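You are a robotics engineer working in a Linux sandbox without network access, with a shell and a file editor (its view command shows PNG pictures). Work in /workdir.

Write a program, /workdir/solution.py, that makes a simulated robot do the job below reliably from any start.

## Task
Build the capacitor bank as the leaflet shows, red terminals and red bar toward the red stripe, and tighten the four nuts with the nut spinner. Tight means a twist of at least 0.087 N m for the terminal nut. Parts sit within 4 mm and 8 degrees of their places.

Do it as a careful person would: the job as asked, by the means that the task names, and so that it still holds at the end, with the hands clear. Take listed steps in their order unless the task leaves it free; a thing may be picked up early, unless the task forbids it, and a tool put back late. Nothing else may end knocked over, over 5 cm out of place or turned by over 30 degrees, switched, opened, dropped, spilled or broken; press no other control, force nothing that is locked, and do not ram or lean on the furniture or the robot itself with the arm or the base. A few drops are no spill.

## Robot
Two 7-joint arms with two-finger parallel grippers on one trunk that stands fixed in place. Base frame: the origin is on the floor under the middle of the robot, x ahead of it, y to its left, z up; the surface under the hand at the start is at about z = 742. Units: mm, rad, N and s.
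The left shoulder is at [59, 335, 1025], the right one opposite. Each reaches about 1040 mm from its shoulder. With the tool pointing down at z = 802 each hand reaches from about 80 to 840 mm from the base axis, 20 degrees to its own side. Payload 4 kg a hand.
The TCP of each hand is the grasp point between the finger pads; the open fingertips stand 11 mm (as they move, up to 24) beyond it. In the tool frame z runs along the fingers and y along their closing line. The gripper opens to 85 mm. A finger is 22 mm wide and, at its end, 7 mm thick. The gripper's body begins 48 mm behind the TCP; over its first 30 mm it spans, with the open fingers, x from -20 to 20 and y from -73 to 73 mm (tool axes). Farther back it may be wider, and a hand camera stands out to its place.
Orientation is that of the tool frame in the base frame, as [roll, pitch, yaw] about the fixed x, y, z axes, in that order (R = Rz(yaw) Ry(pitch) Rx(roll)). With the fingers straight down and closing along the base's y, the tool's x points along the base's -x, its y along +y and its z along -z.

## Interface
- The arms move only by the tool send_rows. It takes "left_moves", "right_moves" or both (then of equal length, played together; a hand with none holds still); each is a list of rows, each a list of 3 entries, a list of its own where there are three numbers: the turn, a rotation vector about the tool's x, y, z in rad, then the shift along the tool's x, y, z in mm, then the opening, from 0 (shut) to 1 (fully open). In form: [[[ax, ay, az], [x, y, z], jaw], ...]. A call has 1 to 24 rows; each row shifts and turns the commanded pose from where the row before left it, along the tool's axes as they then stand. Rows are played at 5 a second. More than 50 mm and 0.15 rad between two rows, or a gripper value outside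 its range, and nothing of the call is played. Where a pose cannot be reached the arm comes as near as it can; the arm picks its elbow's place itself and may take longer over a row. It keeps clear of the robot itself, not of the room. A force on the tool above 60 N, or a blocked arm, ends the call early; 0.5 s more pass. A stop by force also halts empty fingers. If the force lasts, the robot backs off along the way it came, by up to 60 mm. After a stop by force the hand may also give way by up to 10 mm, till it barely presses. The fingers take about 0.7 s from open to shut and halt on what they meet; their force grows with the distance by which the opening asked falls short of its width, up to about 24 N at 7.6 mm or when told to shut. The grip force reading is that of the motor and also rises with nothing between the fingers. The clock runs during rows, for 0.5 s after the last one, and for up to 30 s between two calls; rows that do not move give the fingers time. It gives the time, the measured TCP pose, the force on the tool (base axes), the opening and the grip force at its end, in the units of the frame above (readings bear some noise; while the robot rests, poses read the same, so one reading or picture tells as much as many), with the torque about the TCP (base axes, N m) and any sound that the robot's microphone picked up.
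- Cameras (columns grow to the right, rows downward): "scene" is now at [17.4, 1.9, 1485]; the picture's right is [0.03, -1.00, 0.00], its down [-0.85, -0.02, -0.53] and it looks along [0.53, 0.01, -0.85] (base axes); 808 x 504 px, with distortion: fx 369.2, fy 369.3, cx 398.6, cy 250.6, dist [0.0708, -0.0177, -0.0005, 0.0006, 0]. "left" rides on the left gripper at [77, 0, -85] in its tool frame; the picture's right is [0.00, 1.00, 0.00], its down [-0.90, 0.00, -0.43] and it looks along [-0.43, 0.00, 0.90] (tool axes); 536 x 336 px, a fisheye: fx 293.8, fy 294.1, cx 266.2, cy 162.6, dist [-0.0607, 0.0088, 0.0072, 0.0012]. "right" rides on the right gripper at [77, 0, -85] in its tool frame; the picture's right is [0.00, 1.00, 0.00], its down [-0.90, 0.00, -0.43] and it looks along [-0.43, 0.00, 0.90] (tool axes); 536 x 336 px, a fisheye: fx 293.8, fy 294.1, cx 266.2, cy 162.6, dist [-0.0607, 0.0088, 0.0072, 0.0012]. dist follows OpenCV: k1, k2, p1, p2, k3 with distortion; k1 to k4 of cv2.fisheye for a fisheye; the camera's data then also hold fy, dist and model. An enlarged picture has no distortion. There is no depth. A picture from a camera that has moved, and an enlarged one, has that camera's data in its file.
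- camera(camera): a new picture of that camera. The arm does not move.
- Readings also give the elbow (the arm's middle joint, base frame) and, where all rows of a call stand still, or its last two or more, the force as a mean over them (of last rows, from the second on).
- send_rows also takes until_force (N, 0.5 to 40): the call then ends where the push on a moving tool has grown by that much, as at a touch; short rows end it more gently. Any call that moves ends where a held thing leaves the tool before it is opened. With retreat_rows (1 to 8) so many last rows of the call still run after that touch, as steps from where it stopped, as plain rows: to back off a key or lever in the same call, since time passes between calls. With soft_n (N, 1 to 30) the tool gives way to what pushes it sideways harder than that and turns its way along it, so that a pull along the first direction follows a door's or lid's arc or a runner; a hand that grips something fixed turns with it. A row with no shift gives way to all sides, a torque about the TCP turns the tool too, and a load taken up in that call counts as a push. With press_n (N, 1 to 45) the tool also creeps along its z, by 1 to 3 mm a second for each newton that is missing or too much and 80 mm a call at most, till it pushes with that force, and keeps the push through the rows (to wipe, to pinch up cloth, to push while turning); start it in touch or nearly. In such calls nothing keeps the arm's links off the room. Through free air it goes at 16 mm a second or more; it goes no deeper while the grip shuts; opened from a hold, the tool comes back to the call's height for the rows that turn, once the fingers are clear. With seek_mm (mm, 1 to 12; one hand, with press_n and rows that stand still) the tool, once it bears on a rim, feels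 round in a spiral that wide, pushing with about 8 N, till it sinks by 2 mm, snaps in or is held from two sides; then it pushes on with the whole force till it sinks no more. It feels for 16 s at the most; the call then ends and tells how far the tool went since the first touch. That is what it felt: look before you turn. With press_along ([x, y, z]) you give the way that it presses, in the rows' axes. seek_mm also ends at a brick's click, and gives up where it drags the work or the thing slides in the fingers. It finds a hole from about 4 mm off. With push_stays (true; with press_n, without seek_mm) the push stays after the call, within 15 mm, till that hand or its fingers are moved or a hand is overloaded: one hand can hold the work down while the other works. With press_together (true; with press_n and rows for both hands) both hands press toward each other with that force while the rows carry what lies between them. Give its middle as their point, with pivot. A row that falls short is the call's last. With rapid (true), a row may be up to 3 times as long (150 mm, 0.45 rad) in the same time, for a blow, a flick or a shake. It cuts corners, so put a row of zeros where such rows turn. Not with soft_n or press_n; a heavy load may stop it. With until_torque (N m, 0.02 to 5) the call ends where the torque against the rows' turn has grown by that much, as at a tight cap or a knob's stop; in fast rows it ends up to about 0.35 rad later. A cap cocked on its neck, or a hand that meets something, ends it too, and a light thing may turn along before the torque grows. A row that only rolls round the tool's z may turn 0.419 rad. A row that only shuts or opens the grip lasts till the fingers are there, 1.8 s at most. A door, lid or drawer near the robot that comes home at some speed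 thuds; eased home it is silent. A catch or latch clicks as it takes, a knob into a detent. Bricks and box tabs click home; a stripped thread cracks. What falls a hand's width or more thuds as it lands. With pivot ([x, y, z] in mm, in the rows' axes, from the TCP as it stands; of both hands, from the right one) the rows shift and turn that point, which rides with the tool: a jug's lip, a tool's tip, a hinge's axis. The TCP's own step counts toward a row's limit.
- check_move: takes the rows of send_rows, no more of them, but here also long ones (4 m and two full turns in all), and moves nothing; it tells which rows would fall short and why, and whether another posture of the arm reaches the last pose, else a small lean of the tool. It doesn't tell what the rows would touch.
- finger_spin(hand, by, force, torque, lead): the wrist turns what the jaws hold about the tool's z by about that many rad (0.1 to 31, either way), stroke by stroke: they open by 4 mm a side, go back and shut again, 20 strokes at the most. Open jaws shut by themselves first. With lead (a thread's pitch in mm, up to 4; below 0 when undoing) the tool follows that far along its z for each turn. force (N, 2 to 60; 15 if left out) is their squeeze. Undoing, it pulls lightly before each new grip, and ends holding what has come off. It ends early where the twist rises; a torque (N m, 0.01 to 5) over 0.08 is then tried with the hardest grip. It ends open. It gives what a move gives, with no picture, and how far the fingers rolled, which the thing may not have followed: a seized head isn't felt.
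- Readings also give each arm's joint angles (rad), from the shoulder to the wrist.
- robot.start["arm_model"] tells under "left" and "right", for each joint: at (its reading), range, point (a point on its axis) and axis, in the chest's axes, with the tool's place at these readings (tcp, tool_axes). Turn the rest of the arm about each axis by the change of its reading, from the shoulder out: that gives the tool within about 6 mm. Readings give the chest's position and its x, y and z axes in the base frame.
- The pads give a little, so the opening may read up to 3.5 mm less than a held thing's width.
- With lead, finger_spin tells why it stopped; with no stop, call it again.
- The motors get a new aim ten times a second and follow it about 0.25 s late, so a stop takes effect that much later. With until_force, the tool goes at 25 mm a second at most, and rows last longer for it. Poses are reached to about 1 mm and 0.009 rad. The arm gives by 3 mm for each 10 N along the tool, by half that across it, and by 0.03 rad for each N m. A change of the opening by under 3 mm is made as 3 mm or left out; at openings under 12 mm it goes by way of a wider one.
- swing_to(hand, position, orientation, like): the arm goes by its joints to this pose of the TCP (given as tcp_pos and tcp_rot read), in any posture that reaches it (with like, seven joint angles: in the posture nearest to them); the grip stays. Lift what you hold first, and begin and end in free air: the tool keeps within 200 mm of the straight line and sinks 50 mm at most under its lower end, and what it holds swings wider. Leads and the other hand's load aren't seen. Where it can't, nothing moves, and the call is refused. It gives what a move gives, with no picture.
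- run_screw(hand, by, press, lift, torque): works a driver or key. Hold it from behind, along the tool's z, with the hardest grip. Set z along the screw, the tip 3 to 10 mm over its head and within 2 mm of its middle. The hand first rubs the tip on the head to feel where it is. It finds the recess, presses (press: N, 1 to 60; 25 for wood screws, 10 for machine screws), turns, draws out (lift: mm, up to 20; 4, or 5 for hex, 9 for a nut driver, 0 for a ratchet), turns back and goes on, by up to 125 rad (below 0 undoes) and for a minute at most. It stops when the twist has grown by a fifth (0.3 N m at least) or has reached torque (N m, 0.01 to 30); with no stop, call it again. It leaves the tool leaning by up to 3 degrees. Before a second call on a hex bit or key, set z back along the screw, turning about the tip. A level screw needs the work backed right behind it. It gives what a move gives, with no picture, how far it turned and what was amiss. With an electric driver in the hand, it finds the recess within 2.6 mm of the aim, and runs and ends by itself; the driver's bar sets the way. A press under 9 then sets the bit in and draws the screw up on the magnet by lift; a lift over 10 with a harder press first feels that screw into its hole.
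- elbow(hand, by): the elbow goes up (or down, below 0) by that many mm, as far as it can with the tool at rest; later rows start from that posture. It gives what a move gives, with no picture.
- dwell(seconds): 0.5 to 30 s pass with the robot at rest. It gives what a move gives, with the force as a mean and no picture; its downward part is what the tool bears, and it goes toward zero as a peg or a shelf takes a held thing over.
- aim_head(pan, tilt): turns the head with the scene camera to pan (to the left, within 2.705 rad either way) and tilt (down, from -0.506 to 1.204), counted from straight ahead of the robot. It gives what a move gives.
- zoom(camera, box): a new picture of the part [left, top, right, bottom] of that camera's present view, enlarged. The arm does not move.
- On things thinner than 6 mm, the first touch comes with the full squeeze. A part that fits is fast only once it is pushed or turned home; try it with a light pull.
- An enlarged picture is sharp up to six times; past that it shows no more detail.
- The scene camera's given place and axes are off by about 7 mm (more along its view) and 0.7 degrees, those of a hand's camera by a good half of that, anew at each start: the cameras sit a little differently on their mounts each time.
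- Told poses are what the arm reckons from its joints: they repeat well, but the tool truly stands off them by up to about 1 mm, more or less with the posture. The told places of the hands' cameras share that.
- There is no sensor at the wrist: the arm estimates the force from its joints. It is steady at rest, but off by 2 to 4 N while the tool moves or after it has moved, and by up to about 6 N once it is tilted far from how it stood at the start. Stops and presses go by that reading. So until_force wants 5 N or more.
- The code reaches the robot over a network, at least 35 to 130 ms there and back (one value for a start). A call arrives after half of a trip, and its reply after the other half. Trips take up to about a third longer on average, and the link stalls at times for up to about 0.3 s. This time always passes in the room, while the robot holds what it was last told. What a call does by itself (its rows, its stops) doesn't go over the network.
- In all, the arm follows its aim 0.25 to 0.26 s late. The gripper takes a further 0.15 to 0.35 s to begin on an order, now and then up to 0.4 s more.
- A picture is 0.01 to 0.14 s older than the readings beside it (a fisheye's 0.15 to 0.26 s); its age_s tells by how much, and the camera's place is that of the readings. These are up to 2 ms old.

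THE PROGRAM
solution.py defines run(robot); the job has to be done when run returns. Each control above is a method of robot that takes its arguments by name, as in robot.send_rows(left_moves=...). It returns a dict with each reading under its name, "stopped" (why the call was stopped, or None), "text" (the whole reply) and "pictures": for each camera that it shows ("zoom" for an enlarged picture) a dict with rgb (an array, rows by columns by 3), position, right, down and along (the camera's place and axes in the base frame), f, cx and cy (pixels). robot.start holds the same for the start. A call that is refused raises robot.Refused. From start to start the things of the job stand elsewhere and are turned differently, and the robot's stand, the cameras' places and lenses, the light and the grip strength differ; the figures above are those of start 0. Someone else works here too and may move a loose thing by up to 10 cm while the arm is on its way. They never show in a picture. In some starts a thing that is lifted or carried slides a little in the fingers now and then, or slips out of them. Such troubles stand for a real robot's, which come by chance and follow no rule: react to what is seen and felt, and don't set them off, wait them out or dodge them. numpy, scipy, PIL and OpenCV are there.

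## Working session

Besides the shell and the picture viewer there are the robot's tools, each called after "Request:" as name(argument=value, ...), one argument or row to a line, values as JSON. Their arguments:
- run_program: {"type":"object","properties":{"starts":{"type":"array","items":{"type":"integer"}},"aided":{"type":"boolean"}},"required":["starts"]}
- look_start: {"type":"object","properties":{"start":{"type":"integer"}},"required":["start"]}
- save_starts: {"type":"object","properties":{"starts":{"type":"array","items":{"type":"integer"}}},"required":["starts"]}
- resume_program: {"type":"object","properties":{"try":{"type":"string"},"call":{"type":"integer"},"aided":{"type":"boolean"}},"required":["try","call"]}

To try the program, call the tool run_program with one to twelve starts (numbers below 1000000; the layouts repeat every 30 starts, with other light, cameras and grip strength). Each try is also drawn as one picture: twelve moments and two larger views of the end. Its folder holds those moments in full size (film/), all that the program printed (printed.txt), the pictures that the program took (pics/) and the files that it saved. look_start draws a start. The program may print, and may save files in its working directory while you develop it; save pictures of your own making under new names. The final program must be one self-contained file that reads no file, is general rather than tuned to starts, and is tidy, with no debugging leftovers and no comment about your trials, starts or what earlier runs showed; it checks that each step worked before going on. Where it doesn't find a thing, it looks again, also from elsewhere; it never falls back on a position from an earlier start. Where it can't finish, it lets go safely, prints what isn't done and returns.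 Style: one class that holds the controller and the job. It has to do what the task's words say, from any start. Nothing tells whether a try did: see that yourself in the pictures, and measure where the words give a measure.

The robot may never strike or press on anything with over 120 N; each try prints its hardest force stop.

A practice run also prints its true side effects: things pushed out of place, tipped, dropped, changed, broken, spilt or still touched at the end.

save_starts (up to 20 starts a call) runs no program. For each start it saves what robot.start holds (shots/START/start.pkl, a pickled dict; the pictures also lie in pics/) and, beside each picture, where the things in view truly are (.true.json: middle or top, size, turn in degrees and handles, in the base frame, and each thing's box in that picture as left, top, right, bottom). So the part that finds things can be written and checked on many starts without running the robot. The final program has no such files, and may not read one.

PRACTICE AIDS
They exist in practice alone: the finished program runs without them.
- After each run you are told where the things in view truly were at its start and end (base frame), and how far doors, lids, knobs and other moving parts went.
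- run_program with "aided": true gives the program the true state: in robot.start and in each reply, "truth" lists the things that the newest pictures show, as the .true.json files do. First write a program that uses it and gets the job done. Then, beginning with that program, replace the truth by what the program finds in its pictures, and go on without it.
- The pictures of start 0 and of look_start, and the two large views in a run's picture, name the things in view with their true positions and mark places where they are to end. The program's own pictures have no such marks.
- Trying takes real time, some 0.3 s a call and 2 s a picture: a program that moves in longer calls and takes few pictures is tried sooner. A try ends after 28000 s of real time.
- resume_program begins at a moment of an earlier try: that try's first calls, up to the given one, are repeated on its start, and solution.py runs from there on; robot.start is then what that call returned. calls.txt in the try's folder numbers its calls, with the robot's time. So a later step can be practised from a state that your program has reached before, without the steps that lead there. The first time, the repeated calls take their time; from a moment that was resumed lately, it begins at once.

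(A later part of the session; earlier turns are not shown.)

```bash
cd /workdir; sed -n 800,1210p src/main.py
```

```text
        hold = self.held[hand]
        hanging = place(hold.frame, solid_points(SOLIDS[self.kind(hold.name)]))[:, 2].max()
        return max(CRUISE, TABLE + hanging + (172 if self.drives(hand) else 135))

    def travel(self, hand, goal):
        """Takes the hand, pointing down, over everything on the table to the place above goal."""
        start, end = self.tool(hand)[:3, 3], goal[:3, 3]
        roll = np.clip(roll_of(hand, self.tool(hand)), -MOST_ROLL, MOST_ROLL)
        corners = [start] + [np.r_[point[:2], max(point[2], self.cruise(hand))] for point in (start, end)]
        poses = []
        for first, last in zip(corners, corners[1:]):
            count = int(np.ceil(norm(last - first) / 32))
            poses += [above(hand, point, point[2], roll) for point in np.linspace(first, last, count + 1)[1:]]
        if poses:
            self.follow(hand, poses)
        self.swing(hand, above(hand, end, corners[-1][2], np.clip(roll_of(hand, goal), -2.9, 2.9)))

    def park(self, hand):
        """Takes the hand up and aside, out of the way of the head's camera and of the other arm."""
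        direction = 0.0 if hand == "left" else -0.4
        x, y = SHOULDER[hand][:2] + 345 * np.array([np.cos(direction), np.sin(direction)])
        if norm(self.tool(hand)[:3, 3] - (x, y, PARKED)) > 20:
            self.travel(hand, downward(x, y, PARKED, direction + SIDE[hand] * np.pi / 2))

    def use(self, hand):
        self.park(other_hand(hand))

    def hover(self, hand, position, back=0.0):
        """Takes the hand over position; that many mm back from it, its camera looks down more steeply."""
        self.use(hand)
        roll = 0.0 if back else np.clip(roll_of(hand, self.tool(hand)), -2.5, 2.5)
        self.travel(hand, above(hand, position, CRUISE, roll) @ frame((-back, 0, 0)))

    # Pictures

    def zoom(self, camera, box):
        """An enlarged picture with its camera's frame. A hand's camera is placed from the TCP, which reads truer."""
        picture = self.robot.zoom(camera=camera, box=[float(edge) for edge in box])["pictures"]["zoom"]
        axes = np.column_stack([picture["right"], picture["down"], picture["along"]])
        pose = frame(picture["position"], Rotation.from_matrix(axes).as_rotvec())
        if camera in HANDS:
            pose[:3, 3] = self.tool(camera)[:3, 3] + pose[:3, :3] @ MOUNT[:3, :3].T @ MOUNT[:3, 3]
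        rgb = self.balanced(camera, picture["rgb"].astype(np.float32))
        return {"rgb": rgb, "smooth": cv2.GaussianBlur(rgb, (0, 0), 0.8), "maps": colour_maps(rgb), "f": picture["f"],
                "centre": (picture["cx"], picture["cy"]), "camera": pose @ self.correction.get(camera, np.eye(4)),
                "gripper": [(self.tool(hand), gripper_solids(self.width(hand))[4 * (hand == camera):]) for hand in HANDS]}

    def balanced(self, camera, rgb):
        """The picture without its colour cast, judged by the mat where enough of it shows."""
        red, green, blue = cv2.split(rgb)
        mat = (red < 0.7 * green) & (abs(blue - 1.05 * green) < 0.2 * green) & (green > 30)
        if mat.mean() > 0.15 or camera not in self.gain:
            self.gain[camera] = MAT / np.median(rgb[mat] if mat.any() else rgb.reshape(-1, 3), axis=0)
        return rgb * self.gain[camera]

    def look(self, hand, point, radius):
        """An enlarged picture of the hand's camera that holds everything within radius of point."""
        self.call("dwell", seconds=0.5)
        lens = self.lens[hand]
        seen = place(inv(self.tool(hand) @ MOUNT @ self.correction.get(hand, np.eye(4))), point)
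        angle = np.arctan2(norm(seen[:2]), seen[2])
        bent = angle * (1 + lens["dist"][0] * angle ** 2)
        middle = seen[:2] / max(norm(seen[:2]), 1e-6) * bent * lens["f"] + (lens["cx"], lens["cy"])
        size = np.array(lens["rgb"].shape[1::-1])
        half = np.clip(lens["f"] * np.arctan2(radius, norm(seen)), 55, 0.45 * size.min())
        middle = np.clip(middle, half, size - half)
        return self.zoom(hand, np.r_[middle - half, middle + half])

    # Finding things

    def kind(self, name):
        return "fallen " * (name in self.fallen) + kind_of(name)

    def obstacles(self, *but):
        return [(pose, SOLIDS[self.kind(name)]) for name, pose in self.things.items() if name not in but]

    def vacant(self, pose, *but):
        """Whether none of the noted things stands in that place or reaches over it."""
        points = pose[:3, 3] + grid([0], [0], [3, 13])
        return all((clearance(points, *obstacle) > (2, 5)).all() for obstacle in self.obstacles(*but))

    def note(self, name, pose):
        """Notes where a thing stands. What is mounted goes with the plate, and a twin cannot be in the same place."""
        for other in list(self.things):
            if name == "plate" and other in self.mounted:
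                self.things[other] = pose @ inv(self.things[name]) @ self.things[other]
            elif {name, other} == set(CAPACITORS) and other not in self.mounted and apart(pose, self.things[other]) < 30:
                del self.things[other]
        self.things[name] = pose
        self.fallen.discard(name)

    def glimpses(self, name):
        """The places where the head's last picture shows something like that thing."""
        return [pose for score, pose in search(self.overview, kind_of(name), (200, -460), (860, 400), TABLE, 4) if score > 0.45]

    def survey(self, *but):
        """Looks over the mat with the head's camera and notes roughly where the loose things lie."""
        for hand in HANDS:
            self.park(hand)
        self.call("aim_head", pan=0.0, tilt=1.0)
        lens = self.lens["scene"]
        self.overview = self.zoom("scene", np.tile([lens["cx"], lens["cy"]], 2) + lens["f"] * np.array([-0.62, -0.45, 0.62, 0.33]))
        names = [name for name in LOOSE if name not in list(but) + self.mounted + [hold.name for hold in self.held.values()]]
        for name in names:
            self.things.pop(name, None)
        for name in names:
            for pose in [pose for pose in self.glimpses(name) if self.vacant(pose)][:1]:
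                self.note(name, pose)

    def blockers(self, name, guess):
        """What may hide the named thing, if it is at guess: the bank's other parts and what the hands hold."""
        shift = guess @ inv(self.things[name]) if name == "plate" and self.mounted else np.eye(4)
        return ([(shift @ self.things[other], SOLIDS[kind_of(other)]) for other in self.mounted if other != name]
                + [(self.tool(hand) @ hold.frame, SOLIDS[self.kind(hold.name)]) for hand, hold in self.held.items()])

    def measure(self, hand, name, guesses, view, slack):
        """Looks for a thing's edges within twice slack of each guess and notes the best fit; tells whether there was one."""
        kind = kind_of(name)
        turn = {"stud": 0, "nut": 0.27}.get(kind, slack / radius_of(kind))
        spread = np.array([slack, slack, 0 if hand in self.correction else 6, 0, 0, turn])
        wide_spread = spread + np.array([0, 0, 0, 0.06, 0.06, 0]) * (kind == "nut")
        found, best = None, {"nut": 0.77, "stud": 0.77, "spinner": 0.45}.get(kind, 0.65)
        for guess in guesses:
            if best < 0.93:
                axes = flat(*guess[:3, 3], yaw_of(guess))
                pose, agreement = locate([view], kind, guess, spread, wide_spread, axes, self.blockers(name, guess))
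                if agreement > best:
                    found, best = pose, agreement
        if found is not None:
            self.note(name, found)
        return found is not None

    def inspect(self, hand, name, guess=None):
        """Takes a close picture of a thing, at guess or where it is noted, and measures it."""
        kind, guess = kind_of(name), self.things[name] if guess is None else guess
        return self.measure(hand, name, [guess], self.look(hand, middle_of(kind, guess), radius_of(kind) + 12), 2.5)

    def in_sight(self, view, name, pose):
        """Whether no part of the bank stands between the camera and that place."""
        line = np.linspace(pose[:3, 3], view["camera"][:3, 3], 100)
        return all(clearance(line, *blocker).min() > 0.5 for blocker in self.blockers(name, pose))

    def candidates(self, hand, view, name, kind, position, span):
        """Scores and places, within span of position, that look like a thing of that kind and are not taken; the best first.

        A nut may lie on the holder as well as on the mat.
        """
        small, found = "nut" in kind, []
        ignored = [name] if small or "fallen" in kind else [other for other in self.things if name == "plate" or other not in self.mounted]
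        for height in (0, HOLDER_TOP) if small and "holder" in self.things else (0,):
            for score, pose in search(view, kind, position[:2] - span, position[:2] + span, self.level[hand] + height, 3 + 7 * small, 2 - small):
                rests = not height or clearance(pose[:3, 3], self.things["holder"], SOLIDS["holder"]) < 3
                likely = score > 0.85 and self.in_sight(view, name, pose) if small else score > 0.6
                if likely and rests and self.vacant(pose, *ignored):
                    found.append((score, pose))
        return sorted(found, key=lambda entry: -entry[0])

    def recognise(self, hand, name, view, places):
        """Measures an upright thing at one of these places. By their colours alone, a bar's two ends look alike."""
        turns = (0, np.pi) if name in BARS else (0,)
        return self.measure(hand, name, [pose @ flat(0, 0, 0, turn) for pose in places for turn in turns], view, 4)

    def examine(self, hand, name, position):
        """Looks closely from above at what may be the named thing, upright or fallen over; tells whether it is."""
        kind = kind_of(name)
        self.hover(hand, position, 40)
        view = self.look(hand, position, 2 * radius_of(kind) + 20)
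        upright, fallen = (self.candidates(hand, view, name, each, position, radius_of(kind)) for each in (kind, "fallen " + kind))
        if self.recognise(hand, name, view, [pose for _, pose in upright + fallen * (kind == "nut")]):
            return True
        if fallen and fallen[0][0] > max([0.72] + [score for score, _ in upright]):
            self.note(name, fallen[0][1])
            self.fallen.add(name)
            return True
        return False

    def sight(self, hand, name, position):
        """Looks with the hand's camera for a loose thing at or near position; tells whether it was found."""
        kind = kind_of(name)
        self.hover(hand, position)
        view = self.look(hand, np.r_[position[:2], TABLE], 200)
        doubtful = self.candidates(hand, view, name, kind, position, 125)
        if kind != "nut":
            noted = [self.things[name]] if name in self.things else []
            if self.recognise(hand, name, view, noted + [pose for _, pose in doubtful]):
                return hand in self.correction or self.calibrate(hand, name)
            doubtful = []
        if "fallen " + kind in PATCHES:
            doubtful += self.candidates(hand, view, name, "fallen " + kind, position, 125)
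        return any(self.examine(hand, name, pose[:3, 3]) for _, pose in doubtful[:4])

    def calibrate(self, hand, name):
        """Finds how the hand's camera sits on its mount by looking at one thing from several poses."""
        pose = self.things[name]
        first = np.copysign(1.6, roll_of(hand, self.tool(hand)))
        views = []
        for roll, height, tilts in ((first, 1000, [0]), (0, CRUISE, [0.35, -0.35]), (-first, 890, [0])):
            station = above(hand, pose[:3, 3], height, roll)
            self.travel(hand, station)
            for tilt in tilts:
                self.move(hand, station @ frame(turn=(tilt, 0, 0)))
                views.append(self.look(hand, pose[:3, 3], radius_of(name) + 25))
            self.move(hand, station)
        pose, agreement, change = fit(views, name, pose, (10, 10, 10, 0, 0, 0.05), pose, spans=(14, 10, 7, 4, 2, 1, 0.7, 0.7),
                                      camera_spread=(5, 5, 5, 0.01, 0.01, 0.01))
        if agreement < 0.8:
            raise RuntimeError(f"the {name} was not seen alike from all sides")
        self.correction[hand], self.level[hand] = change, pose[2, 3]
        self.note(name, pose)
        return True

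    @staticmethod
    def nearer_hand(position, hands=HANDS):
        return min(hands, key=lambda hand: bearing(hand, position)[0] - 250 * (hand == "left"))

    def finds_on_peg(self, name):
        """Looks for a nut on the holder's pegs."""
        self.find("holder")
        holder = self.things["holder"]
        hand = min(HANDS, key=lambda each: self.tool(each)[2, 3])
        pegs = np.roll(PEGS, -sum(kind_of(other) == "nut" for other in self.mounted))
        return any(self.inspect(hand, name, holder @ flat(x, 0, PEG_TOP)) for x in pegs)

    def finds_on_bank(self, name):
        """Looks from straight above for a loose nut on the bars, between their studs."""
        plate = self.things["plate"]
        top = flat(*self.things["barrier"][:2, 3], plate[2, 3] + BAR_TOP, yaw_of(plate))
        hand = self.nearer_hand(top[:3, 3])
        self.hover(hand, top[:3, 3], MOUNT[0, 3])
        view = self.look(hand, top[:3, 3], 60)
        spots = grid(np.arange(-21, 22), np.r_[-14:-6, 7:15], [0])
        greyness = np.max([sample(view["maps"]["grey"] ** 2, project(view, place(top, spots[:, None] + ring))).mean(axis=1)
                           for ring, _ in (circle(0, 0, radius, NUT_HEIGHT, 0.7) for radius in (1.8, 4))], axis=0)
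        if greyness.max() > 0.68:
            self.note(name, top @ flat(*spots[greyness.argmax()]))
            self.fallen.add(name)
        return name in self.things

    def seen_near(self, name, poses, hands=HANDS):
        return any(self.sight(self.nearer_hand(pose[:3, 3], hands), name, pose[:3, 3]) for pose in poses)

    def sweep(self, name, hints, last, hands=HANDS):
        """Looks for a thing at the hinted places, and then all over the mat, outward from its last place if it has one."""
        spots = [flat(*spot) for spot in grid(np.arange(280, 701, 140), np.arange(300, -261, -140), [TABLE])]
        middle = last[0] if last else np.mean(spots, axis=0)
        if not self.seen_near(name, hints + sorted(spots, key=lambda spot: apart(spot, middle)), hands):
            raise RuntimeError(f"the {name} is nowhere to be seen")

    def find_nut(self, name):
        """Locates a loose nut. Before it is sought off the pegs, the spinner is measured, since its steel looks the same."""
        last = [self.things.pop(name)] if name in self.things else []
        if last or not self.finds_on_peg(name):
            self.find("spinner")
            if not (self.seen_near(name, last) or self.finds_on_bank(name) or self.finds_on_peg(name)):
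                self.sweep(name, [self.things["holder"], self.things["plate"]], last)

    def find(self, name, hands=HANDS):
        """Locates a loose thing: where it was last seen, else where the head sees it, else anywhere on the mat."""
        last = [self.things[name]] if name in self.things else []
        if name in STUDS:
            self.find_nut(name)
        elif not self.seen_near(name, last, hands):
            if name != "plate":
                self.things.pop(name, None)
            self.survey(name)
            self.sweep(name, self.glimpses(name), last, hands)

    # Handling things

    def room(self, name, tool, opening):
        """How much room the gripper has, in that pose, to all but the named thing and what lies under its fingertips."""
        points = place(tool, solid_points(gripper_solids(opening)))
        lowest = points[:, 2].min()
        return min([100] + [clearance(points, pose, [solid for solid in solids if pose[2, 3] + solid[5] > lowest]).min()
                            for pose, solids in self.obstacles(name)])

    def plan(self, name, pose, ways):
        """The merit of the best of these ways of taking a thing from that pose, and that way, if any is possible."""
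        options = [(-np.inf, None)]
        for hand, grasp, goal in ways:
            taking = pose @ grasp.frame
            ease = min(ease_of(hand, taking), ease_of(hand, goal), 0.6)
            if ease > 0:
                ease = min(ease, self.room(name, taking, grasp.opening) / 15)
            if ease > 0:
                ease = min(ease, self.room(name, taking, max(grasp.width - 3, 0)) / 15, self.room(name, goal, grasp.width + 7) + 2)
            if ease > 0:
                drawbacks = grasp.drawback + 0.2 * self.misses[name, hand, id(grasp)] + 0.2 * (hand == "right")
                options.append((ease - drawbacks - 0.02 * abs(roll_of(hand, taking) - roll_of(hand, goal)), Way(hand, grasp, goal)))
        return max(options, key=lambda option: option[0])

    def free_places(self, name, righted=True):
        """The freest poses on the bare mat, within reach of both hands, in which the thing can be left."""
        kind = self.kind(name)
        attitude = RIGHTED[kind] if righted and kind in RIGHTED else lying(kind)
        outline = place(attitude, solid_points(SOLIDS[kind])) * (1, 1, 0)
        spots = [spot for spot in grid(np.arange(300, 601, 30), np.arange(-180, 151, 30), [TABLE])
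                 if max(bearing(hand, spot)[0] for hand in HANDS) < reach(CRUISE) - 20]
        poses = [flat(*spot, yaw) for spot in spots for yaw in np.arange(8) * np.pi / 4]
        points = np.array([place(pose, outline) for pose in poses])
        room = np.min([clearance(points + (0, 0, 2), *obstacle).min(axis=1) for obstacle in self.obstacles(name)], axis=0)
        freedom = np.minimum(room, 60) * sample(self.overview["maps"]["mat"], project(self.overview, points)).mean(axis=1) ** 4
        return [poses[index] @ attitude for index in np.argsort(-freedom)[:64] if freedom[index] > 3]

    def pick(self, name, way):
        """Takes a thing that has just been found."""
        hand, grasp, _ = way
        over = 40 if name in self.fallen else top_of(kind_of(name)) - place(grasp.frame, (0, 0, fingertip(grasp.width)))[2] + 8
        self.use(hand)
        self.opening[hand] = grasp.opening
        self.misses[name, hand, id(grasp)] += 1
        self.travel(hand, self.things[name] @ grasp.frame)
        self.move(hand, backed(self.things[name] @ grasp.frame, over + 20))
        if name not in self.fallen and not self.inspect(hand, name):
            raise RuntimeError(f"the {name} is not where it was")
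        goal = self.things[name] @ grasp.frame
        self.settle(hand, backed(goal, over))
        if self.approach(hand, goal) > 2:
            raise RuntimeError(f"the fingers met something on their way to the {name}")
        self.settle(hand, goal)
        width = self.grip(hand, 0)
        if not grasp.width / 3 < width < grasp.width + 2.7 or (name in STUDS and NUT_HEIGHT + 0.7 < width < 8.9):
            raise RuntimeError(f"the fingers did not get hold of the {name}")
        self.misses[name, hand, id(grasp)] -= 1
        if name == "spinner" and self.spinner_home is None:
            self.spinner_home = self.things[name]
        if self.kind(name) == "fallen nut":
            grasp = EDGE_GRASPS[width < 7.5]
        del self.things[name]
        self.held[hand] = Hold(name, inv(grasp.frame), min(width, grasp.width))
        self.move(hand, lifted(self.tool(hand), over + 10), 15)
        self.check_hold(hand)

    def check_hold(self, hand):
        """Measures how the held thing sits in the fingers, and returns its frame in the tool's frame."""
        hold, tool = self.held[hand], self.tool(hand)
        if hold.name in self.fallen:
            return hold.frame
        kind, guess = kind_of(hold.name), tool @ hold.frame
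        views = [self.look(hand, middle_of(kind, guess), radius_of(kind) + 12)]
        spreads = (1.0, 0.7, 1.0, 0.005, 0.01, 0.02), (1.5, 0.5, 4, 0.005, 0.01 if kind == "spinner" else 0.06, 0.015)
        if self.drives(hand):
            views.append(self.look(hand, place(guess, (120, 0, 0)), 28))
            spreads = (0.3, 0.5, 0, 0.008, 0.02, 0.004), (1, 0.5, 0, 0.015, 0.04, 0.004)
        pose, agreement = locate(views, kind, guess, *spreads, tool @ frame((0, 0, 12)))
        if agreement > 0.55:
            self.held[hand] = hold._replace(frame=inv(tool) @ pose)
        return self.held[hand].frame

    def release(self, hand, wider):
        """Opens the fingers that much wider than what they held, which is then noted on the table below."""
        name, held_frame, width = self.held.pop(hand)
        pose = self.tool(hand) @ held_frame
        self.note(name, flat(*pose[:2, 3], self.level[hand], yaw_of(pose)) @ lying(kind_of(name)))
        self.grip(hand, width + wider)

    def let_go(self, hand, wider):
        self.release(hand, wider)
        self.move(hand, backed(self.tool(hand), 45), 15)

    def put_down(self, hand, pose):
        """Sets the held thing on the mat in that pose."""
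        self.travel(hand, pose @ inv(self.held[hand].frame))
        self.move(hand, lifted(pose @ inv(self.held[hand].frame), 30))
        goal = pose @ inv(self.check_hold(hand))
        self.move(hand, lifted(goal, 8), 15)
        self.approach(hand, lifted(goal, -6), 6, 2)
        self.let_go(hand, 14)

    def lay_aside(self, hand):
        """Sets what the hand holds on a free part of the mat."""
        name, held_frame, width = self.held[hand]

        def ease(pose):
            return min(ease_of(hand, pose @ inv(held_frame)), self.room(name, pose @ inv(held_frame), width + 14) / 15)

        self.survey(name, "holder")
        places = [pose for pose in self.free_places(name) if ease(pose) > 0]
        if not places:
            raise RuntimeError(f"there is no room for the {name}")
        self.put_down(hand, max(places, key=ease))

    def relocate(self, name, ways):
        """Sets a thing that has fallen over, or lies awkwardly, down where one of these ways can begin."""
        self.survey(name, "holder")
        kind = self.kind(name)
        for grasps in (GRASPS, MAKESHIFT_GRASPS):
            rights, options = name in self.fallen and grasps is GRASPS, [(-np.inf, None, None)]
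            for pose in self.free_places(name, rights):
                merit, way = self.plan(name, self.things[name], ways_to(kind, [pose], grasps))
                if way and not rights:
                    merit += self.plan(name, pose, ways_to(kind, [pose]) if name in self.fallen else ways)[0]
                options.append((merit, way, pose))
            _, way, pose = max(options, key=lambda option: option[0])
            if way:
                self.pick(name, way)
                return self.put_down(way.hand, pose)
        raise RuntimeError(f"neither hand can get at the {name}")

    def relocate_nut(self, name):
        """Picks up a nut that stands on its edge or lies in a tight spot, and lays it flat on the mat."""
        self.survey(name, "holder")
        for grasps in (GRASPS, MAKESHIFT_GRASPS):
            way = self.plan(name, self.things[name], ways_to(self.kind(name), [self.things[name]], grasps))[1]
            if way:
                self.pick(name, way)
                return self.lay_aside(way.hand)
        raise RuntimeError(f"neither hand can get at the {name}")

    def take_off_bar(self, name):
        """Lays a nut that has fallen on a bar on the mat. It can only be pinched beside a free stud, so a finger first pushes it there."""
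```

```bash
cd /workdir; sed -n 1210,1671p src/main.py
```

```text
        """Lays a nut that has fallen on a bar on the mat. It can only be pinched beside a free stud, so a finger first pushes it there."""
        spot = self.things[name]
        if min(STUDS, key=lambda nut: apart(self.stud(nut), spot)) in self.mounted:
            raise RuntimeError(f"the {name} lies on a bar, where the fingers cannot get at it")
        bar = min(BARS, key=lambda each: apart(self.things[each], spot))
        hand, across = easiest_across(self.things[bar], fingertip(16))
        self.use(hand)
        self.opening[hand] = 16
        self.aim(hand, self.things[bar] @ across, [bar])
        along = (inv(self.things[bar]) @ spot)[0, 3]
        end, behind = np.copysign(1, along), np.clip(abs(along) - 19, -16.4, -13.5)
        path = [self.things[bar] @ frame((end * x, y, z)) @ across
                for x, y, z in ((behind, -9, 35), (behind, -9, 15), (behind, -11.7, 15), (behind, -11.7, 4), (5.5, -11.7, 4))]
        self.travel(hand, path[0])
        self.settle(hand, path[0])
        if any(self.approach(hand, pose, step=2) > 2 for pose in path[1:]):
            raise RuntimeError(f"the finger did not get behind the {name}")
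        self.move(hand, lifted(self.tool(hand), 35), 10)
        self.things[name] = self.things[bar] @ flat(21.5 * end, 0, BAR_THICKNESS)
        self.pick(name, Way(hand, Grasp(frame((6 * end, 0, 2.4)) @ across, 10, 16, 0), None))
        self.lay_aside(hand)

    def fetch(self, name, ways):
        """Gets a thing into a hand for the best of these ways, and returns that way."""
        for _ in range(5):
            self.find(name)
            way = name not in self.fallen and self.plan(name, self.things[name], ways)[1]
            if way:
                self.pick(name, way)
                return way
            if name not in STUDS:
                self.relocate(name, ways)
            elif self.things[name][2, 3] > TABLE + CAN_TOP:
                self.take_off_bar(name)
            else:
                self.relocate_nut(name)
        raise RuntimeError(f"the {name} will not stand within reach")

    # Building the bank

    def seats(self, name):
        """The poses in which a part sits rightly in the bank."""
        plate = self.things["plate"]
        if name in CAPACITORS:
            return [plate @ flat(RINGS[CAPACITORS.index(name)], 0, PLATE_TOP)]
        height = plate[2, 3] + PLATE_TOP
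        if name == "barrier":
            first, second = (self.things[capacitor][:2, 3] for capacitor in CAPACITORS)
            yaw = np.arctan2(*(second - first)[::-1])
            return [flat(*(first + second) / 2, height + CAN_TOP, yaw + turn) for turn in (0, np.pi)]
        barrier = self.things["barrier"]
        yaw = yaw_of(barrier) + np.pi * (np.cos(yaw_of(barrier) - yaw_of(plate)) < 0) + np.pi * BARS.index(name)
        return [flat(*barrier[:2, 3], height + COLLAR_TOP, yaw) @ flat(0, ROWS[0], 0)]

    def stud(self, nut):
        """The frame on the tip of the stud that a nut belongs on."""
        plate = self.things["plate"]
        return flat(*self.things["barrier"][:2, 3], plate[2, 3], yaw_of(plate)) @ flat(*STUDS[nut], PLATE_TOP + STUD_TOP)

    def sees(self, hand, goal, names):
        """Measures the named things of the bank from over goal, a little aside so that what is held does not hide them."""
        stations = [goal @ frame(shift) for shift in ((-70, 0, 0), (-50, 70, 0), (-50, -70, 0), (0, 80, 0), (0, -80, 0))]
        missing = list(names)
        for station in sorted(stations, key=lambda pose: bearing(hand, pose[:3, 3])[0] > reach(self.cruise(hand))):
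            self.travel(hand, station)
            missing = [name for name in missing if not self.inspect(hand, name)]
            if not missing:
                return True
        return False

    def aim(self, hand, goal, names):
        if not self.sees(hand, goal, names):
            raise RuntimeError(f"the {' or the '.join(names)} is not seen in its place")

    def confirm(self, hand, name, seat):
        """Looks whether a part that was let go of here sits in its seat; if so, it counts as mounted."""
        last_seen, self.things[name] = self.things[name], seat
        if not (self.inspect(hand, name) or self.sees(hand, self.tool(hand), [name])):
            self.things[name] = last_seen
        elif apart(seat, self.things[name]) < 3.5 and (name in STUDS or abs(yaw_of(inv(seat) @ self.things[name])) < np.radians(7.5)):
            self.mounted.append(name)
        return name in self.mounted

    def already_in(self, name, seat):
        """Whether a part that slipped out over the bank has come down in its seat."""
        if name not in self.things or apart(self.things[name], seat) > 20:
            return False
        hand = self.nearer_hand(seat[:3, 3])
        self.hover(hand, seat[:3, 3], 60)
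        return self.confirm(hand, name, seat)

    def insert(self, hand, seat):
        """Lowers the held part into its seat."""
        name = self.held[hand].name
        entry = SEATING[kind_of(name)][0]
        self.travel(hand, seat @ inv(self.held[hand].frame))
        for _ in range(3):
            self.move(hand, lifted(seat @ inv(self.held[hand].frame), entry + 18), 25)
            goal = seat @ inv(self.check_hold(hand))
            self.settle(hand, lifted(goal, entry + 2.5))
            if self.approach(hand, lifted(goal, -3)) > 5.5:
                self.play(hand, [self.tool(hand)] * 3, press_n=8, seek_mm=3)
            if self.tool(hand)[2, 3] - goal[2, 3] < 2.5:
                return
        self.move(hand, lifted(self.tool(hand), entry + 18), 10)
        raise RuntimeError(f"the {name} would not go into its place")

    def install(self, name):
        """Takes a part from the mat and sets it into the bank."""
        kind = kind_of(name)
        if self.already_in(name, self.seats(name)[0]):
            return
        hand, grasp, goal = self.fetch(name, ways_to(kind, self.seats(name)))
        self.aim(hand, goal, {"capacitor": ["plate"], "barrier": CAPACITORS}.get(kind, ["barrier"]))
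        seat = min(self.seats(name), key=lambda pose: norm(turn_of(inv(goal) @ pose @ grasp.frame)))
        self.insert(hand, seat)
        self.let_go(hand, SEATING[kind][1])
        if not self.confirm(hand, name, seat):
            raise RuntimeError(f"the {name} does not sit in its place")

    def turn(self, hand, tip, by, step, wobble=0.0, **options):
        """Turns the hand clockwise about tip from where it stands, step rad a row; tip spirals out by wobble and in again."""
        parts = np.linspace(0, 1, 3 + int(abs(by) / step))[1:]
        shifts = wobble * np.sin(np.pi * parts) * np.array([np.cos(3.6 * by * parts), np.sin(3.6 * by * parts), 0 * parts])
        return self.play(hand, [self.tool(hand) @ frame(tip + shift, (0, 0, by * part)) @ frame(-tip)
                                for part, shift in zip(parts, shifts.T)], **options)

    def turn_from(self, hand, start):
        """How far the hand has turned clockwise since start."""
        return (yaw_of(start) - yaw_of(self.tool(hand)) + 0.4) % (2 * np.pi) - 0.4

    def nut_ways(self, nut):
        """The ways of holding a nut midway through half a turn on its stud, the fingers' short side toward the next stud."""
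        stud, ways = self.stud(nut), []
        for hand in HANDS:
            outward = wrap(yaw_of(stud) + np.copysign(np.pi / 2, STUDS[nut][1]) - bearing(hand, stud[:3, 3])[1])
            roll, aside = (outward, -NUT_ASIDE) if abs(outward) < np.pi / 2 else (wrap(outward + np.pi), NUT_ASIDE)
            ways += [Way(hand, grasp, rolled(hand, stud[:3, 3], roll, inv(grasp.frame)[:3, 3]))
                     for grasp in GRASPS["nut"] if np.isclose(inv(grasp.frame)[0, 3], aside)]
        return ways

    def start_nut(self, nut):
        """Takes a nut, sets it on its stud and gives it its first two half turns with the fingers."""
        if self.already_in(nut, lifted(self.stud(nut), -2)):
            return
        if self.held:
            self.lay_spinner_back()
        hand, _, goal = self.fetch(nut, self.nut_ways(nut))
        first, last = np.clip(roll_of(hand, goal) + np.array([np.pi, -np.pi]) / 2, -2.9, 2.9)
        self.things["stud"] = self.stud(nut)
        self.aim(hand, rolled(hand, goal[:3, 3], first, np.zeros(3)), ["stud"])
        stud = self.things.pop("stud")
        start = rolled(hand, stud[:3, 3], first, self.held[hand].frame[:3, 3])
        self.travel(hand, start)
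        self.move(hand, lifted(start, 25))
        if self.check_hold(hand)[2, 2] > -0.99:
            raise RuntimeError(f"the {nut} sits askew in the fingers")
        tip = self.held[hand].frame[:3, 3]
        start = rolled(hand, stud[:3, 3], first, tip)
        self.settle(hand, lifted(start, 3))
        self.approach(hand, lifted(start, -4), 5)
        self.play(hand, [lifted(start, self.tool(hand)[2, 3] - start[2, 3])] * 3, press_n=5)
        self.turn(hand, tip, first - last, 0.24, press_n=5, until_torque=0.25)
        self.turned[nut] = self.turn_from(hand, start)
        again = lifted(start, self.tool(hand)[2, 3] - start[2, 3])
        self.release(hand, 5)
        self.move(hand, lifted(self.tool(hand), 9))
        self.turn(hand, tip, -self.turn_from(hand, start), 0.38)
        self.settle(hand, lifted(again, 7))
        if self.approach(hand, again, 6) < 2 and self.grip(hand, 0) > 8:
            self.turn(hand, tip, first - last, 0.24, press_n=5, until_torque=0.25)
            self.turned[nut] += self.turn_from(hand, start)
        self.grip(hand, 15)
        self.move(hand, lifted(self.tool(hand), 30), 15)
        if not self.confirm(hand, nut, lifted(stud, -2)):
            raise RuntimeError(f"the {nut} is not on its stud")

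    def straighten(self, name):
        """Turns a capacitor back in its ring, since turning its nuts drags it clockwise.

        Before the tightening it is set a little the other way; after it only the play of the whole bank is left.
        """
        target, near_enough, most = np.radians((0, 4, 3) if self.tight else (3, 2, 12))
        nuts = [nut for row in ROWS for nut in STUDS if STUDS[nut] == (RINGS[CAPACITORS.index(name)], row)]
        hand, grasp = easiest_across(self.seats(name)[0], 62 + fingertip(50))
        self.use(hand)
        self.opening[hand] = 64
        for tries_left in (2, 1, 0):
            self.aim(hand, self.seats(name)[0] @ grasp, ["plate"] + nuts)
            plate, first, second = self.things["plate"], *(self.things[nut][:2, 3] for nut in nuts)
            twist = wrap(np.arctan2(*(second - first)[::-1]) - np.pi / 2 - yaw_of(plate))
            if abs(twist - target) < near_enough or (not tries_left and abs(twist) < np.radians(7.5)):
                return
            if tries_left:
                middle = flat(*(first + second) / 2, plate[2, 3] + PLATE_TOP, yaw_of(plate))
                before, after = (middle @ flat(0, 0, 0, half * np.clip(twist - target, -most, most)) @ grasp for half in (0.5, -0.5))
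                self.travel(hand, before)
                self.settle(hand, lifted(before, 45))
                if self.approach(hand, before) < 2:
                    self.settle(hand, before)
                    self.grip(hand, 0)
                    self.play(hand, between(self.tool(hand), after, 5, 0.03))
                    self.grip(hand, 64)
                self.move(hand, lifted(self.tool(hand), 55), 15)
        raise RuntimeError(f"the {name} stands turned in its ring")

    # The nut spinner: one hand, the server, picks it up by its collar; the other, the driver, takes its handle from behind.

    def drives(self, hand):
        return hand in self.held and self.held[hand].name == "spinner" and self.held[hand].frame[2, 0] > 0.7

    def serving_pose(self, server, back=0.0):
        """The server's level pose while the spinner, socket down and beside the bank, changes hands; or that many mm behind it."""
        y = -80 if self.things["plate"][1, 3] > -25 else 30
        return backed(downward(410, y, TABLE + 288, SIDE[server] * np.radians(100)) @ frame(turn=(0, -np.pi / 2, 0)), back)

    def waiting_pose(self, server):
        """The server's downward pose before and after that, clear of the driver."""
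        return self.serving_pose(server, 250) @ frame(turn=(0, np.pi / 2, 0))

    def hand_over(self, taker, grasp, goal):
        """Shuts the taker's fingers on the spinner at goal; only if they have it, the other hand lets go and draws back."""
        giver = other_hand(taker)
        if self.approach(taker, goal) > 5:
            raise RuntimeError("the fingers met something on their way to the spinner")
        self.settle(taker, goal)
        if abs(self.grip(taker, 0) - grasp.width) > 4:
            raise RuntimeError("the spinner did not change hands")
        self.held[taker] = Hold(self.held.pop(giver).name, inv(grasp.frame), self.width(taker))
        self.grip(giver, grasp.opening)
        self.move(giver, backed(self.tool(giver), 70), 20)

    def take_spinner(self):
        """Gets the spinner into the driver's hand, and returns that hand."""
        for hand in filter(self.drives, HANDS):
            return hand
        distance = {hand: bearing(hand, self.things["plate"][:3, 3])[0] for hand in HANDS}
        driver = "left" if distance["left"] < max(590, distance["right"]) else "right"
        server = other_hand(driver)
        self.fetch("spinner", [Way(server, GRASPS["spinner"][0], self.waiting_pose(server))])
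        self.travel(server, self.waiting_pose(server))
        self.move(server, self.serving_pose(server))
        spinner = self.tool(server) @ self.check_hold(server)
        grasp = min(DRIVING_GRASPS, key=lambda option: abs(roll_of(driver, spinner @ option.frame)))
        self.opening[driver] = grasp.opening
        self.travel(driver, backed(spinner @ grasp.frame, 75))
        self.move(driver, backed(spinner @ grasp.frame, 75))
        self.hand_over(driver, grasp, spinner @ grasp.frame)
        self.move(server, self.waiting_pose(server))
        self.park(server)
        return driver

    def give_spinner_back(self, driver):
        """Hands the spinner back to the server, which lays it where it lay or, if it cannot reach there, aside."""
        server, grasp = other_hand(driver), GRASPS["spinner"][0]
        spinner = self.serving_pose(server) @ inv(grasp.frame)
        self.use(driver)
        self.travel(driver, spinner @ inv(self.held[driver].frame))
        self.move(driver, spinner @ inv(self.check_hold(driver)))
        self.opening[server] = grasp.opening
        self.travel(server, self.waiting_pose(server))
        self.move(server, self.serving_pose(server, 70))
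        self.hand_over(server, grasp, self.serving_pose(server))
        self.park(driver)
        self.move(server, self.waiting_pose(server))
        if ease_of(server, self.spinner_home @ grasp.frame) > 0:
            self.put_down(server, self.spinner_home)
        else:
            self.lay_aside(server)

    def lay_spinner_back(self):
        """Sees to it that the spinner lies where it lay."""
        for hand in filter(self.drives, HANDS):
            self.give_spinner_back(hand)
        for _ in range(3):
            self.find("spinner")
            miss = inv(self.spinner_home) @ self.things["spinner"]
            if norm(miss[:3, 3]) < 25 and abs(yaw_of(miss)) < 0.25:
                return
            self.put_down(self.fetch("spinner", ways_to("spinner", [self.spinner_home])).hand, self.spinner_home)
        raise RuntimeError("the spinner is not back in its place")

    # Tightening

    def note_idle_twist(self, hand):
        self.idle_twists[hand].append(self.readings[hand + "_wrist_torque"][2])

    def twist(self, hand):
        """The twist on the spinner: its noisy reading less what that reads without a load."""
        return self.readings[hand + "_wrist_torque"][2] - np.mean(self.idle_twists[hand])

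    def tip(self, hand):
        """The middle of the socket's rim in the tool's frame."""
        return place(self.held[hand].frame, SPINNER_TIP)

    def rim_height(self, hand):
        """How far the socket's rim is above the bars."""
        return place(self.tool(hand), self.tip(hand))[2] - self.things["plate"][2, 3] - BAR_TOP

    def gap(self, nut):
        """How far a nut is still above its bar, going by how far it has been turned."""
        return max(THREAD - self.turned[nut], 0) / (2 * np.pi)

    def feel_length(self, hand):
        """Sets the socket on the red bar's tab, to feel how far the spinner stands out; pictures do not show that well."""
        tab = place(self.seats("red bar")[0], TAB_TIP)
        self.travel(hand, rolled(hand, tab, WOUND_ROLL, self.tip(hand)))
        self.check_hold(hand)
        goal = rolled(hand, tab, WOUND_ROLL, self.tip(hand))
        self.move(hand, lifted(goal, 18), 15)
        if self.approach(hand, lifted(goal, -15), 6, 3) < 1:
            raise RuntimeError("the socket did not meet the bar's tab")
        self.play(hand, [self.tool(hand)] * 4, press_n=PUSH)
        longer = self.rim_height(hand) - TAB_TIP[2] + BAR_THICKNESS
        self.held[hand] = self.held[hand]._replace(frame=frame((0, 0, longer)) @ self.held[hand].frame)

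    def proves_tight(self, hand, nut, start):
        """Turns on in small steps until the twist's mean is clearly high or low; it takes more to believe it of a nut that is not yet due."""
        twists = []
        while len(twists) < 30 and self.turn_from(hand, start) < STROKE + 0.2:
            self.turn(hand, self.tip(hand), 0.04, 0.1, press_n=PUSH + 3)
            twists.append(self.twist(hand))
            early = self.turned[nut] + self.turn_from(hand, start) < THREAD + 0.3
            if len(twists) >= 7 and np.mean(twists[-7:]) > TIGHT + 0.12 * early:
                print(f"Tightened {nut} with {np.mean(twists[-7:]):.2f} N m.")
                return True
            if len(twists) >= 4 and np.mean(twists[-4:]) < 0.1:
                break
        return False

    def draw_off(self, hand):
        """Lifts the socket off the nut, rocking it within its play: while it bears on the nut's corners, it takes the bank along.

        Two pictures tell whether the bank has stayed down; if not, it is set down again.
        """
        tip, parts = self.tip(hand), np.linspace(0, 1, 22)[1:]
        for turn in (-SLACK, -0.08, 0.16, -0.08) + (-0.12, 0.24, -0.12) * 3:
            self.turn(hand, tip, turn, 0.1, press_n=PUSH)
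            bottom = self.tool(hand)
            socket = place(bottom, tip)
            before = self.look(hand, socket, 40)
            self.play(hand, [lifted(bottom, 4 + 13 * part) @ frame(tip, (0, 0, 0.07 * np.sin(6 * np.pi * part))) @ frame(-tip) for part in parts])
            if rise_between(before, self.look(hand, socket, 40), socket) < 5:
                return
            self.play(hand, between(self.tool(hand), bottom, 4, 1))
        raise RuntimeError("the socket does not come off the nut")

    def stroke(self, hand, nut, start):
        """Sets the socket on the nut and turns until the stroke ends or the nut is tight; tells whether the socket sat as it should.

        If it stands on the nut, it circles a little to find the flats; till then it turns a loose nut by friction.
        """
        self.approach(hand, lifted(start, -13), 5, 2)
        for _ in range(5):
            left, wobble = STROKE - self.turn_from(hand, start), 1.2 * (self.rim_height(hand) > NUT_HEIGHT / 2)
            if nut not in self.tight and left > 0.2:
                limit = float(np.clip(TIGHT + 0.04 - self.twist(hand), 0.1, 0.4))
                if self.turn(hand, self.tip(hand), left, 0.25, wobble, press_n=PUSH, until_torque=limit) and self.proves_tight(hand, nut, start):
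                    self.tight.append(nut)
        self.turned[nut] += self.turn_from(hand, start) - SLACK
        rim = self.rim_height(hand)
        self.draw_off(hand)
        self.play(hand, between(self.tool(hand), lifted(self.tool(hand), 8), 8, 1))
        self.note_idle_twist(hand)
        return abs(rim) < 2 or (self.gap(nut) > 0 and abs(rim - self.gap(nut) - NUT_HEIGHT) < 2)

    def tighten(self, nut):
        """Runs a started nut down with the spinner until it is tight, measuring nut and spinner anew every few strokes."""
        if nut not in self.mounted:
            self.start_nut(nut)
        hand = self.take_spinner()
        self.use(hand)
        for _ in range(8):
            self.feel_length(hand)
            self.things[nut][2, 3] = self.things["plate"][2, 3] + BAR_TOP + self.gap(nut)
            if not self.sees(hand, rolled(hand, self.things[nut][:3, 3], WOUND_ROLL, self.tip(hand)), [nut]):
                self.mounted.remove(nut)
                raise RuntimeError(f"the {nut} is not seen on its stud")
            over_nut = np.r_[self.things[nut][:2, 3], self.stud(nut)[2, 3] + 4]
            self.travel(hand, rolled(hand, over_nut, WOUND_ROLL, self.tip(hand)))
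            self.check_hold(hand)
            start = rolled(hand, over_nut, WOUND_ROLL, self.tip(hand))
            for height in (15, 10, 6, 3):
                self.move(hand, lifted(start, height))
                self.note_idle_twist(hand)
            for _ in range(5):
                sound = self.stroke(hand, nut, start)
                if nut in self.tight:
                    return
                if not sound:
                    break
                self.turn(hand, self.tip(hand), -self.turn_from(hand, start), 0.38)
                self.move(hand, lifted(start, 1))
                self.note_idle_twist(hand)
        self.give_spinner_back(hand)
        raise RuntimeError(f"the {nut} would not get tight")

    # The job

    def prepare(self):
        """Looks over the table, fits both hands' cameras to the empty plate, and the head's camera to theirs."""
        for hand in reversed(HANDS):
            self.find("plate", [hand])
        self.survey()
        position, camera = self.things["plate"][:3, 3], self.overview["camera"]
        score, glimpse = search(self.overview, "plate", position[:2] - 25, position[:2] + 25, position[2])[0]
        if score > 0.45:
            self.correction["scene"] = inv(camera) @ frame(position - glimpse[:3, 3]) @ camera
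            self.survey()

    def clear_hands(self):
        """Takes both hands aside, empty ones first, and has them lay down whatever they hold but the spinner's handle."""
        for hand in HANDS:
            if hand not in self.held and self.tool(hand)[2, 3] < PARKED - 10:
                if not self.opening[hand]:
                    self.grip(hand, self.width(hand) + 10)
                self.play(hand, between(self.tool(hand), backed(self.tool(hand), 70), 20, 0.13))
        for hand in sorted(HANDS, key=lambda each: (each in self.held, -self.tool(each)[2, 2])):
            if self.tool(hand)[2, 2] > -0.9 and self.tool(hand)[2, 3] > CRUISE + 40:
                self.move(hand, self.waiting_pose(hand))
            self.park(hand)
        for hand in HANDS:
            if hand in self.held and not self.drives(hand):
                self.lay_aside(hand)

    def finish(self):
        """Leaves both hands empty and clear of everything."""
        self.clear_hands()
        if self.held:
            self.lay_spinner_back()
        for hand in HANDS:
            self.park(hand)

    def attempt(self, trials, step, *arguments):
        """Tries a step, beginning afresh after each trouble; tells whether it worked."""
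        for trial in range(trials):
            try:
                if trial:
                    self.clear_hands()
                if trial and step not in (self.prepare, self.finish):
                    self.find("plate")
                step(*arguments)
                return True
            except (RuntimeError, self.robot.Refused) as trouble:
                print("Trouble:", trouble)
        return False

    def work(self):
        steps = [("finding the plate", 4, self.prepare)]
        steps += [(f"mounting the {name}", 8, self.install, name) for name in CAPACITORS + ("barrier",) + BARS]
        steps += [(f"starting {nut}", 8, self.start_nut, nut) for nut in STUDS]
        straightening = [(f"straightening the {name}", 2, self.straighten, name) for name in CAPACITORS]
        steps += straightening + [(f"tightening {nut}", 8, self.tighten, nut) for nut in STUDS]
        steps += [("laying the spinner back", 8, self.lay_spinner_back)] + straightening
        while steps and self.attempt(*steps[0][1:]):
            steps.pop(0)
        undone = [step[0] for step in steps] + ([] if self.attempt(4, self.finish) else ["clearing the hands"])
        print("Not done: " + "; ".join(undone) if undone else "The bank is built and its four nuts are tight.")


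def run(robot):
    Builder(robot).work()
```

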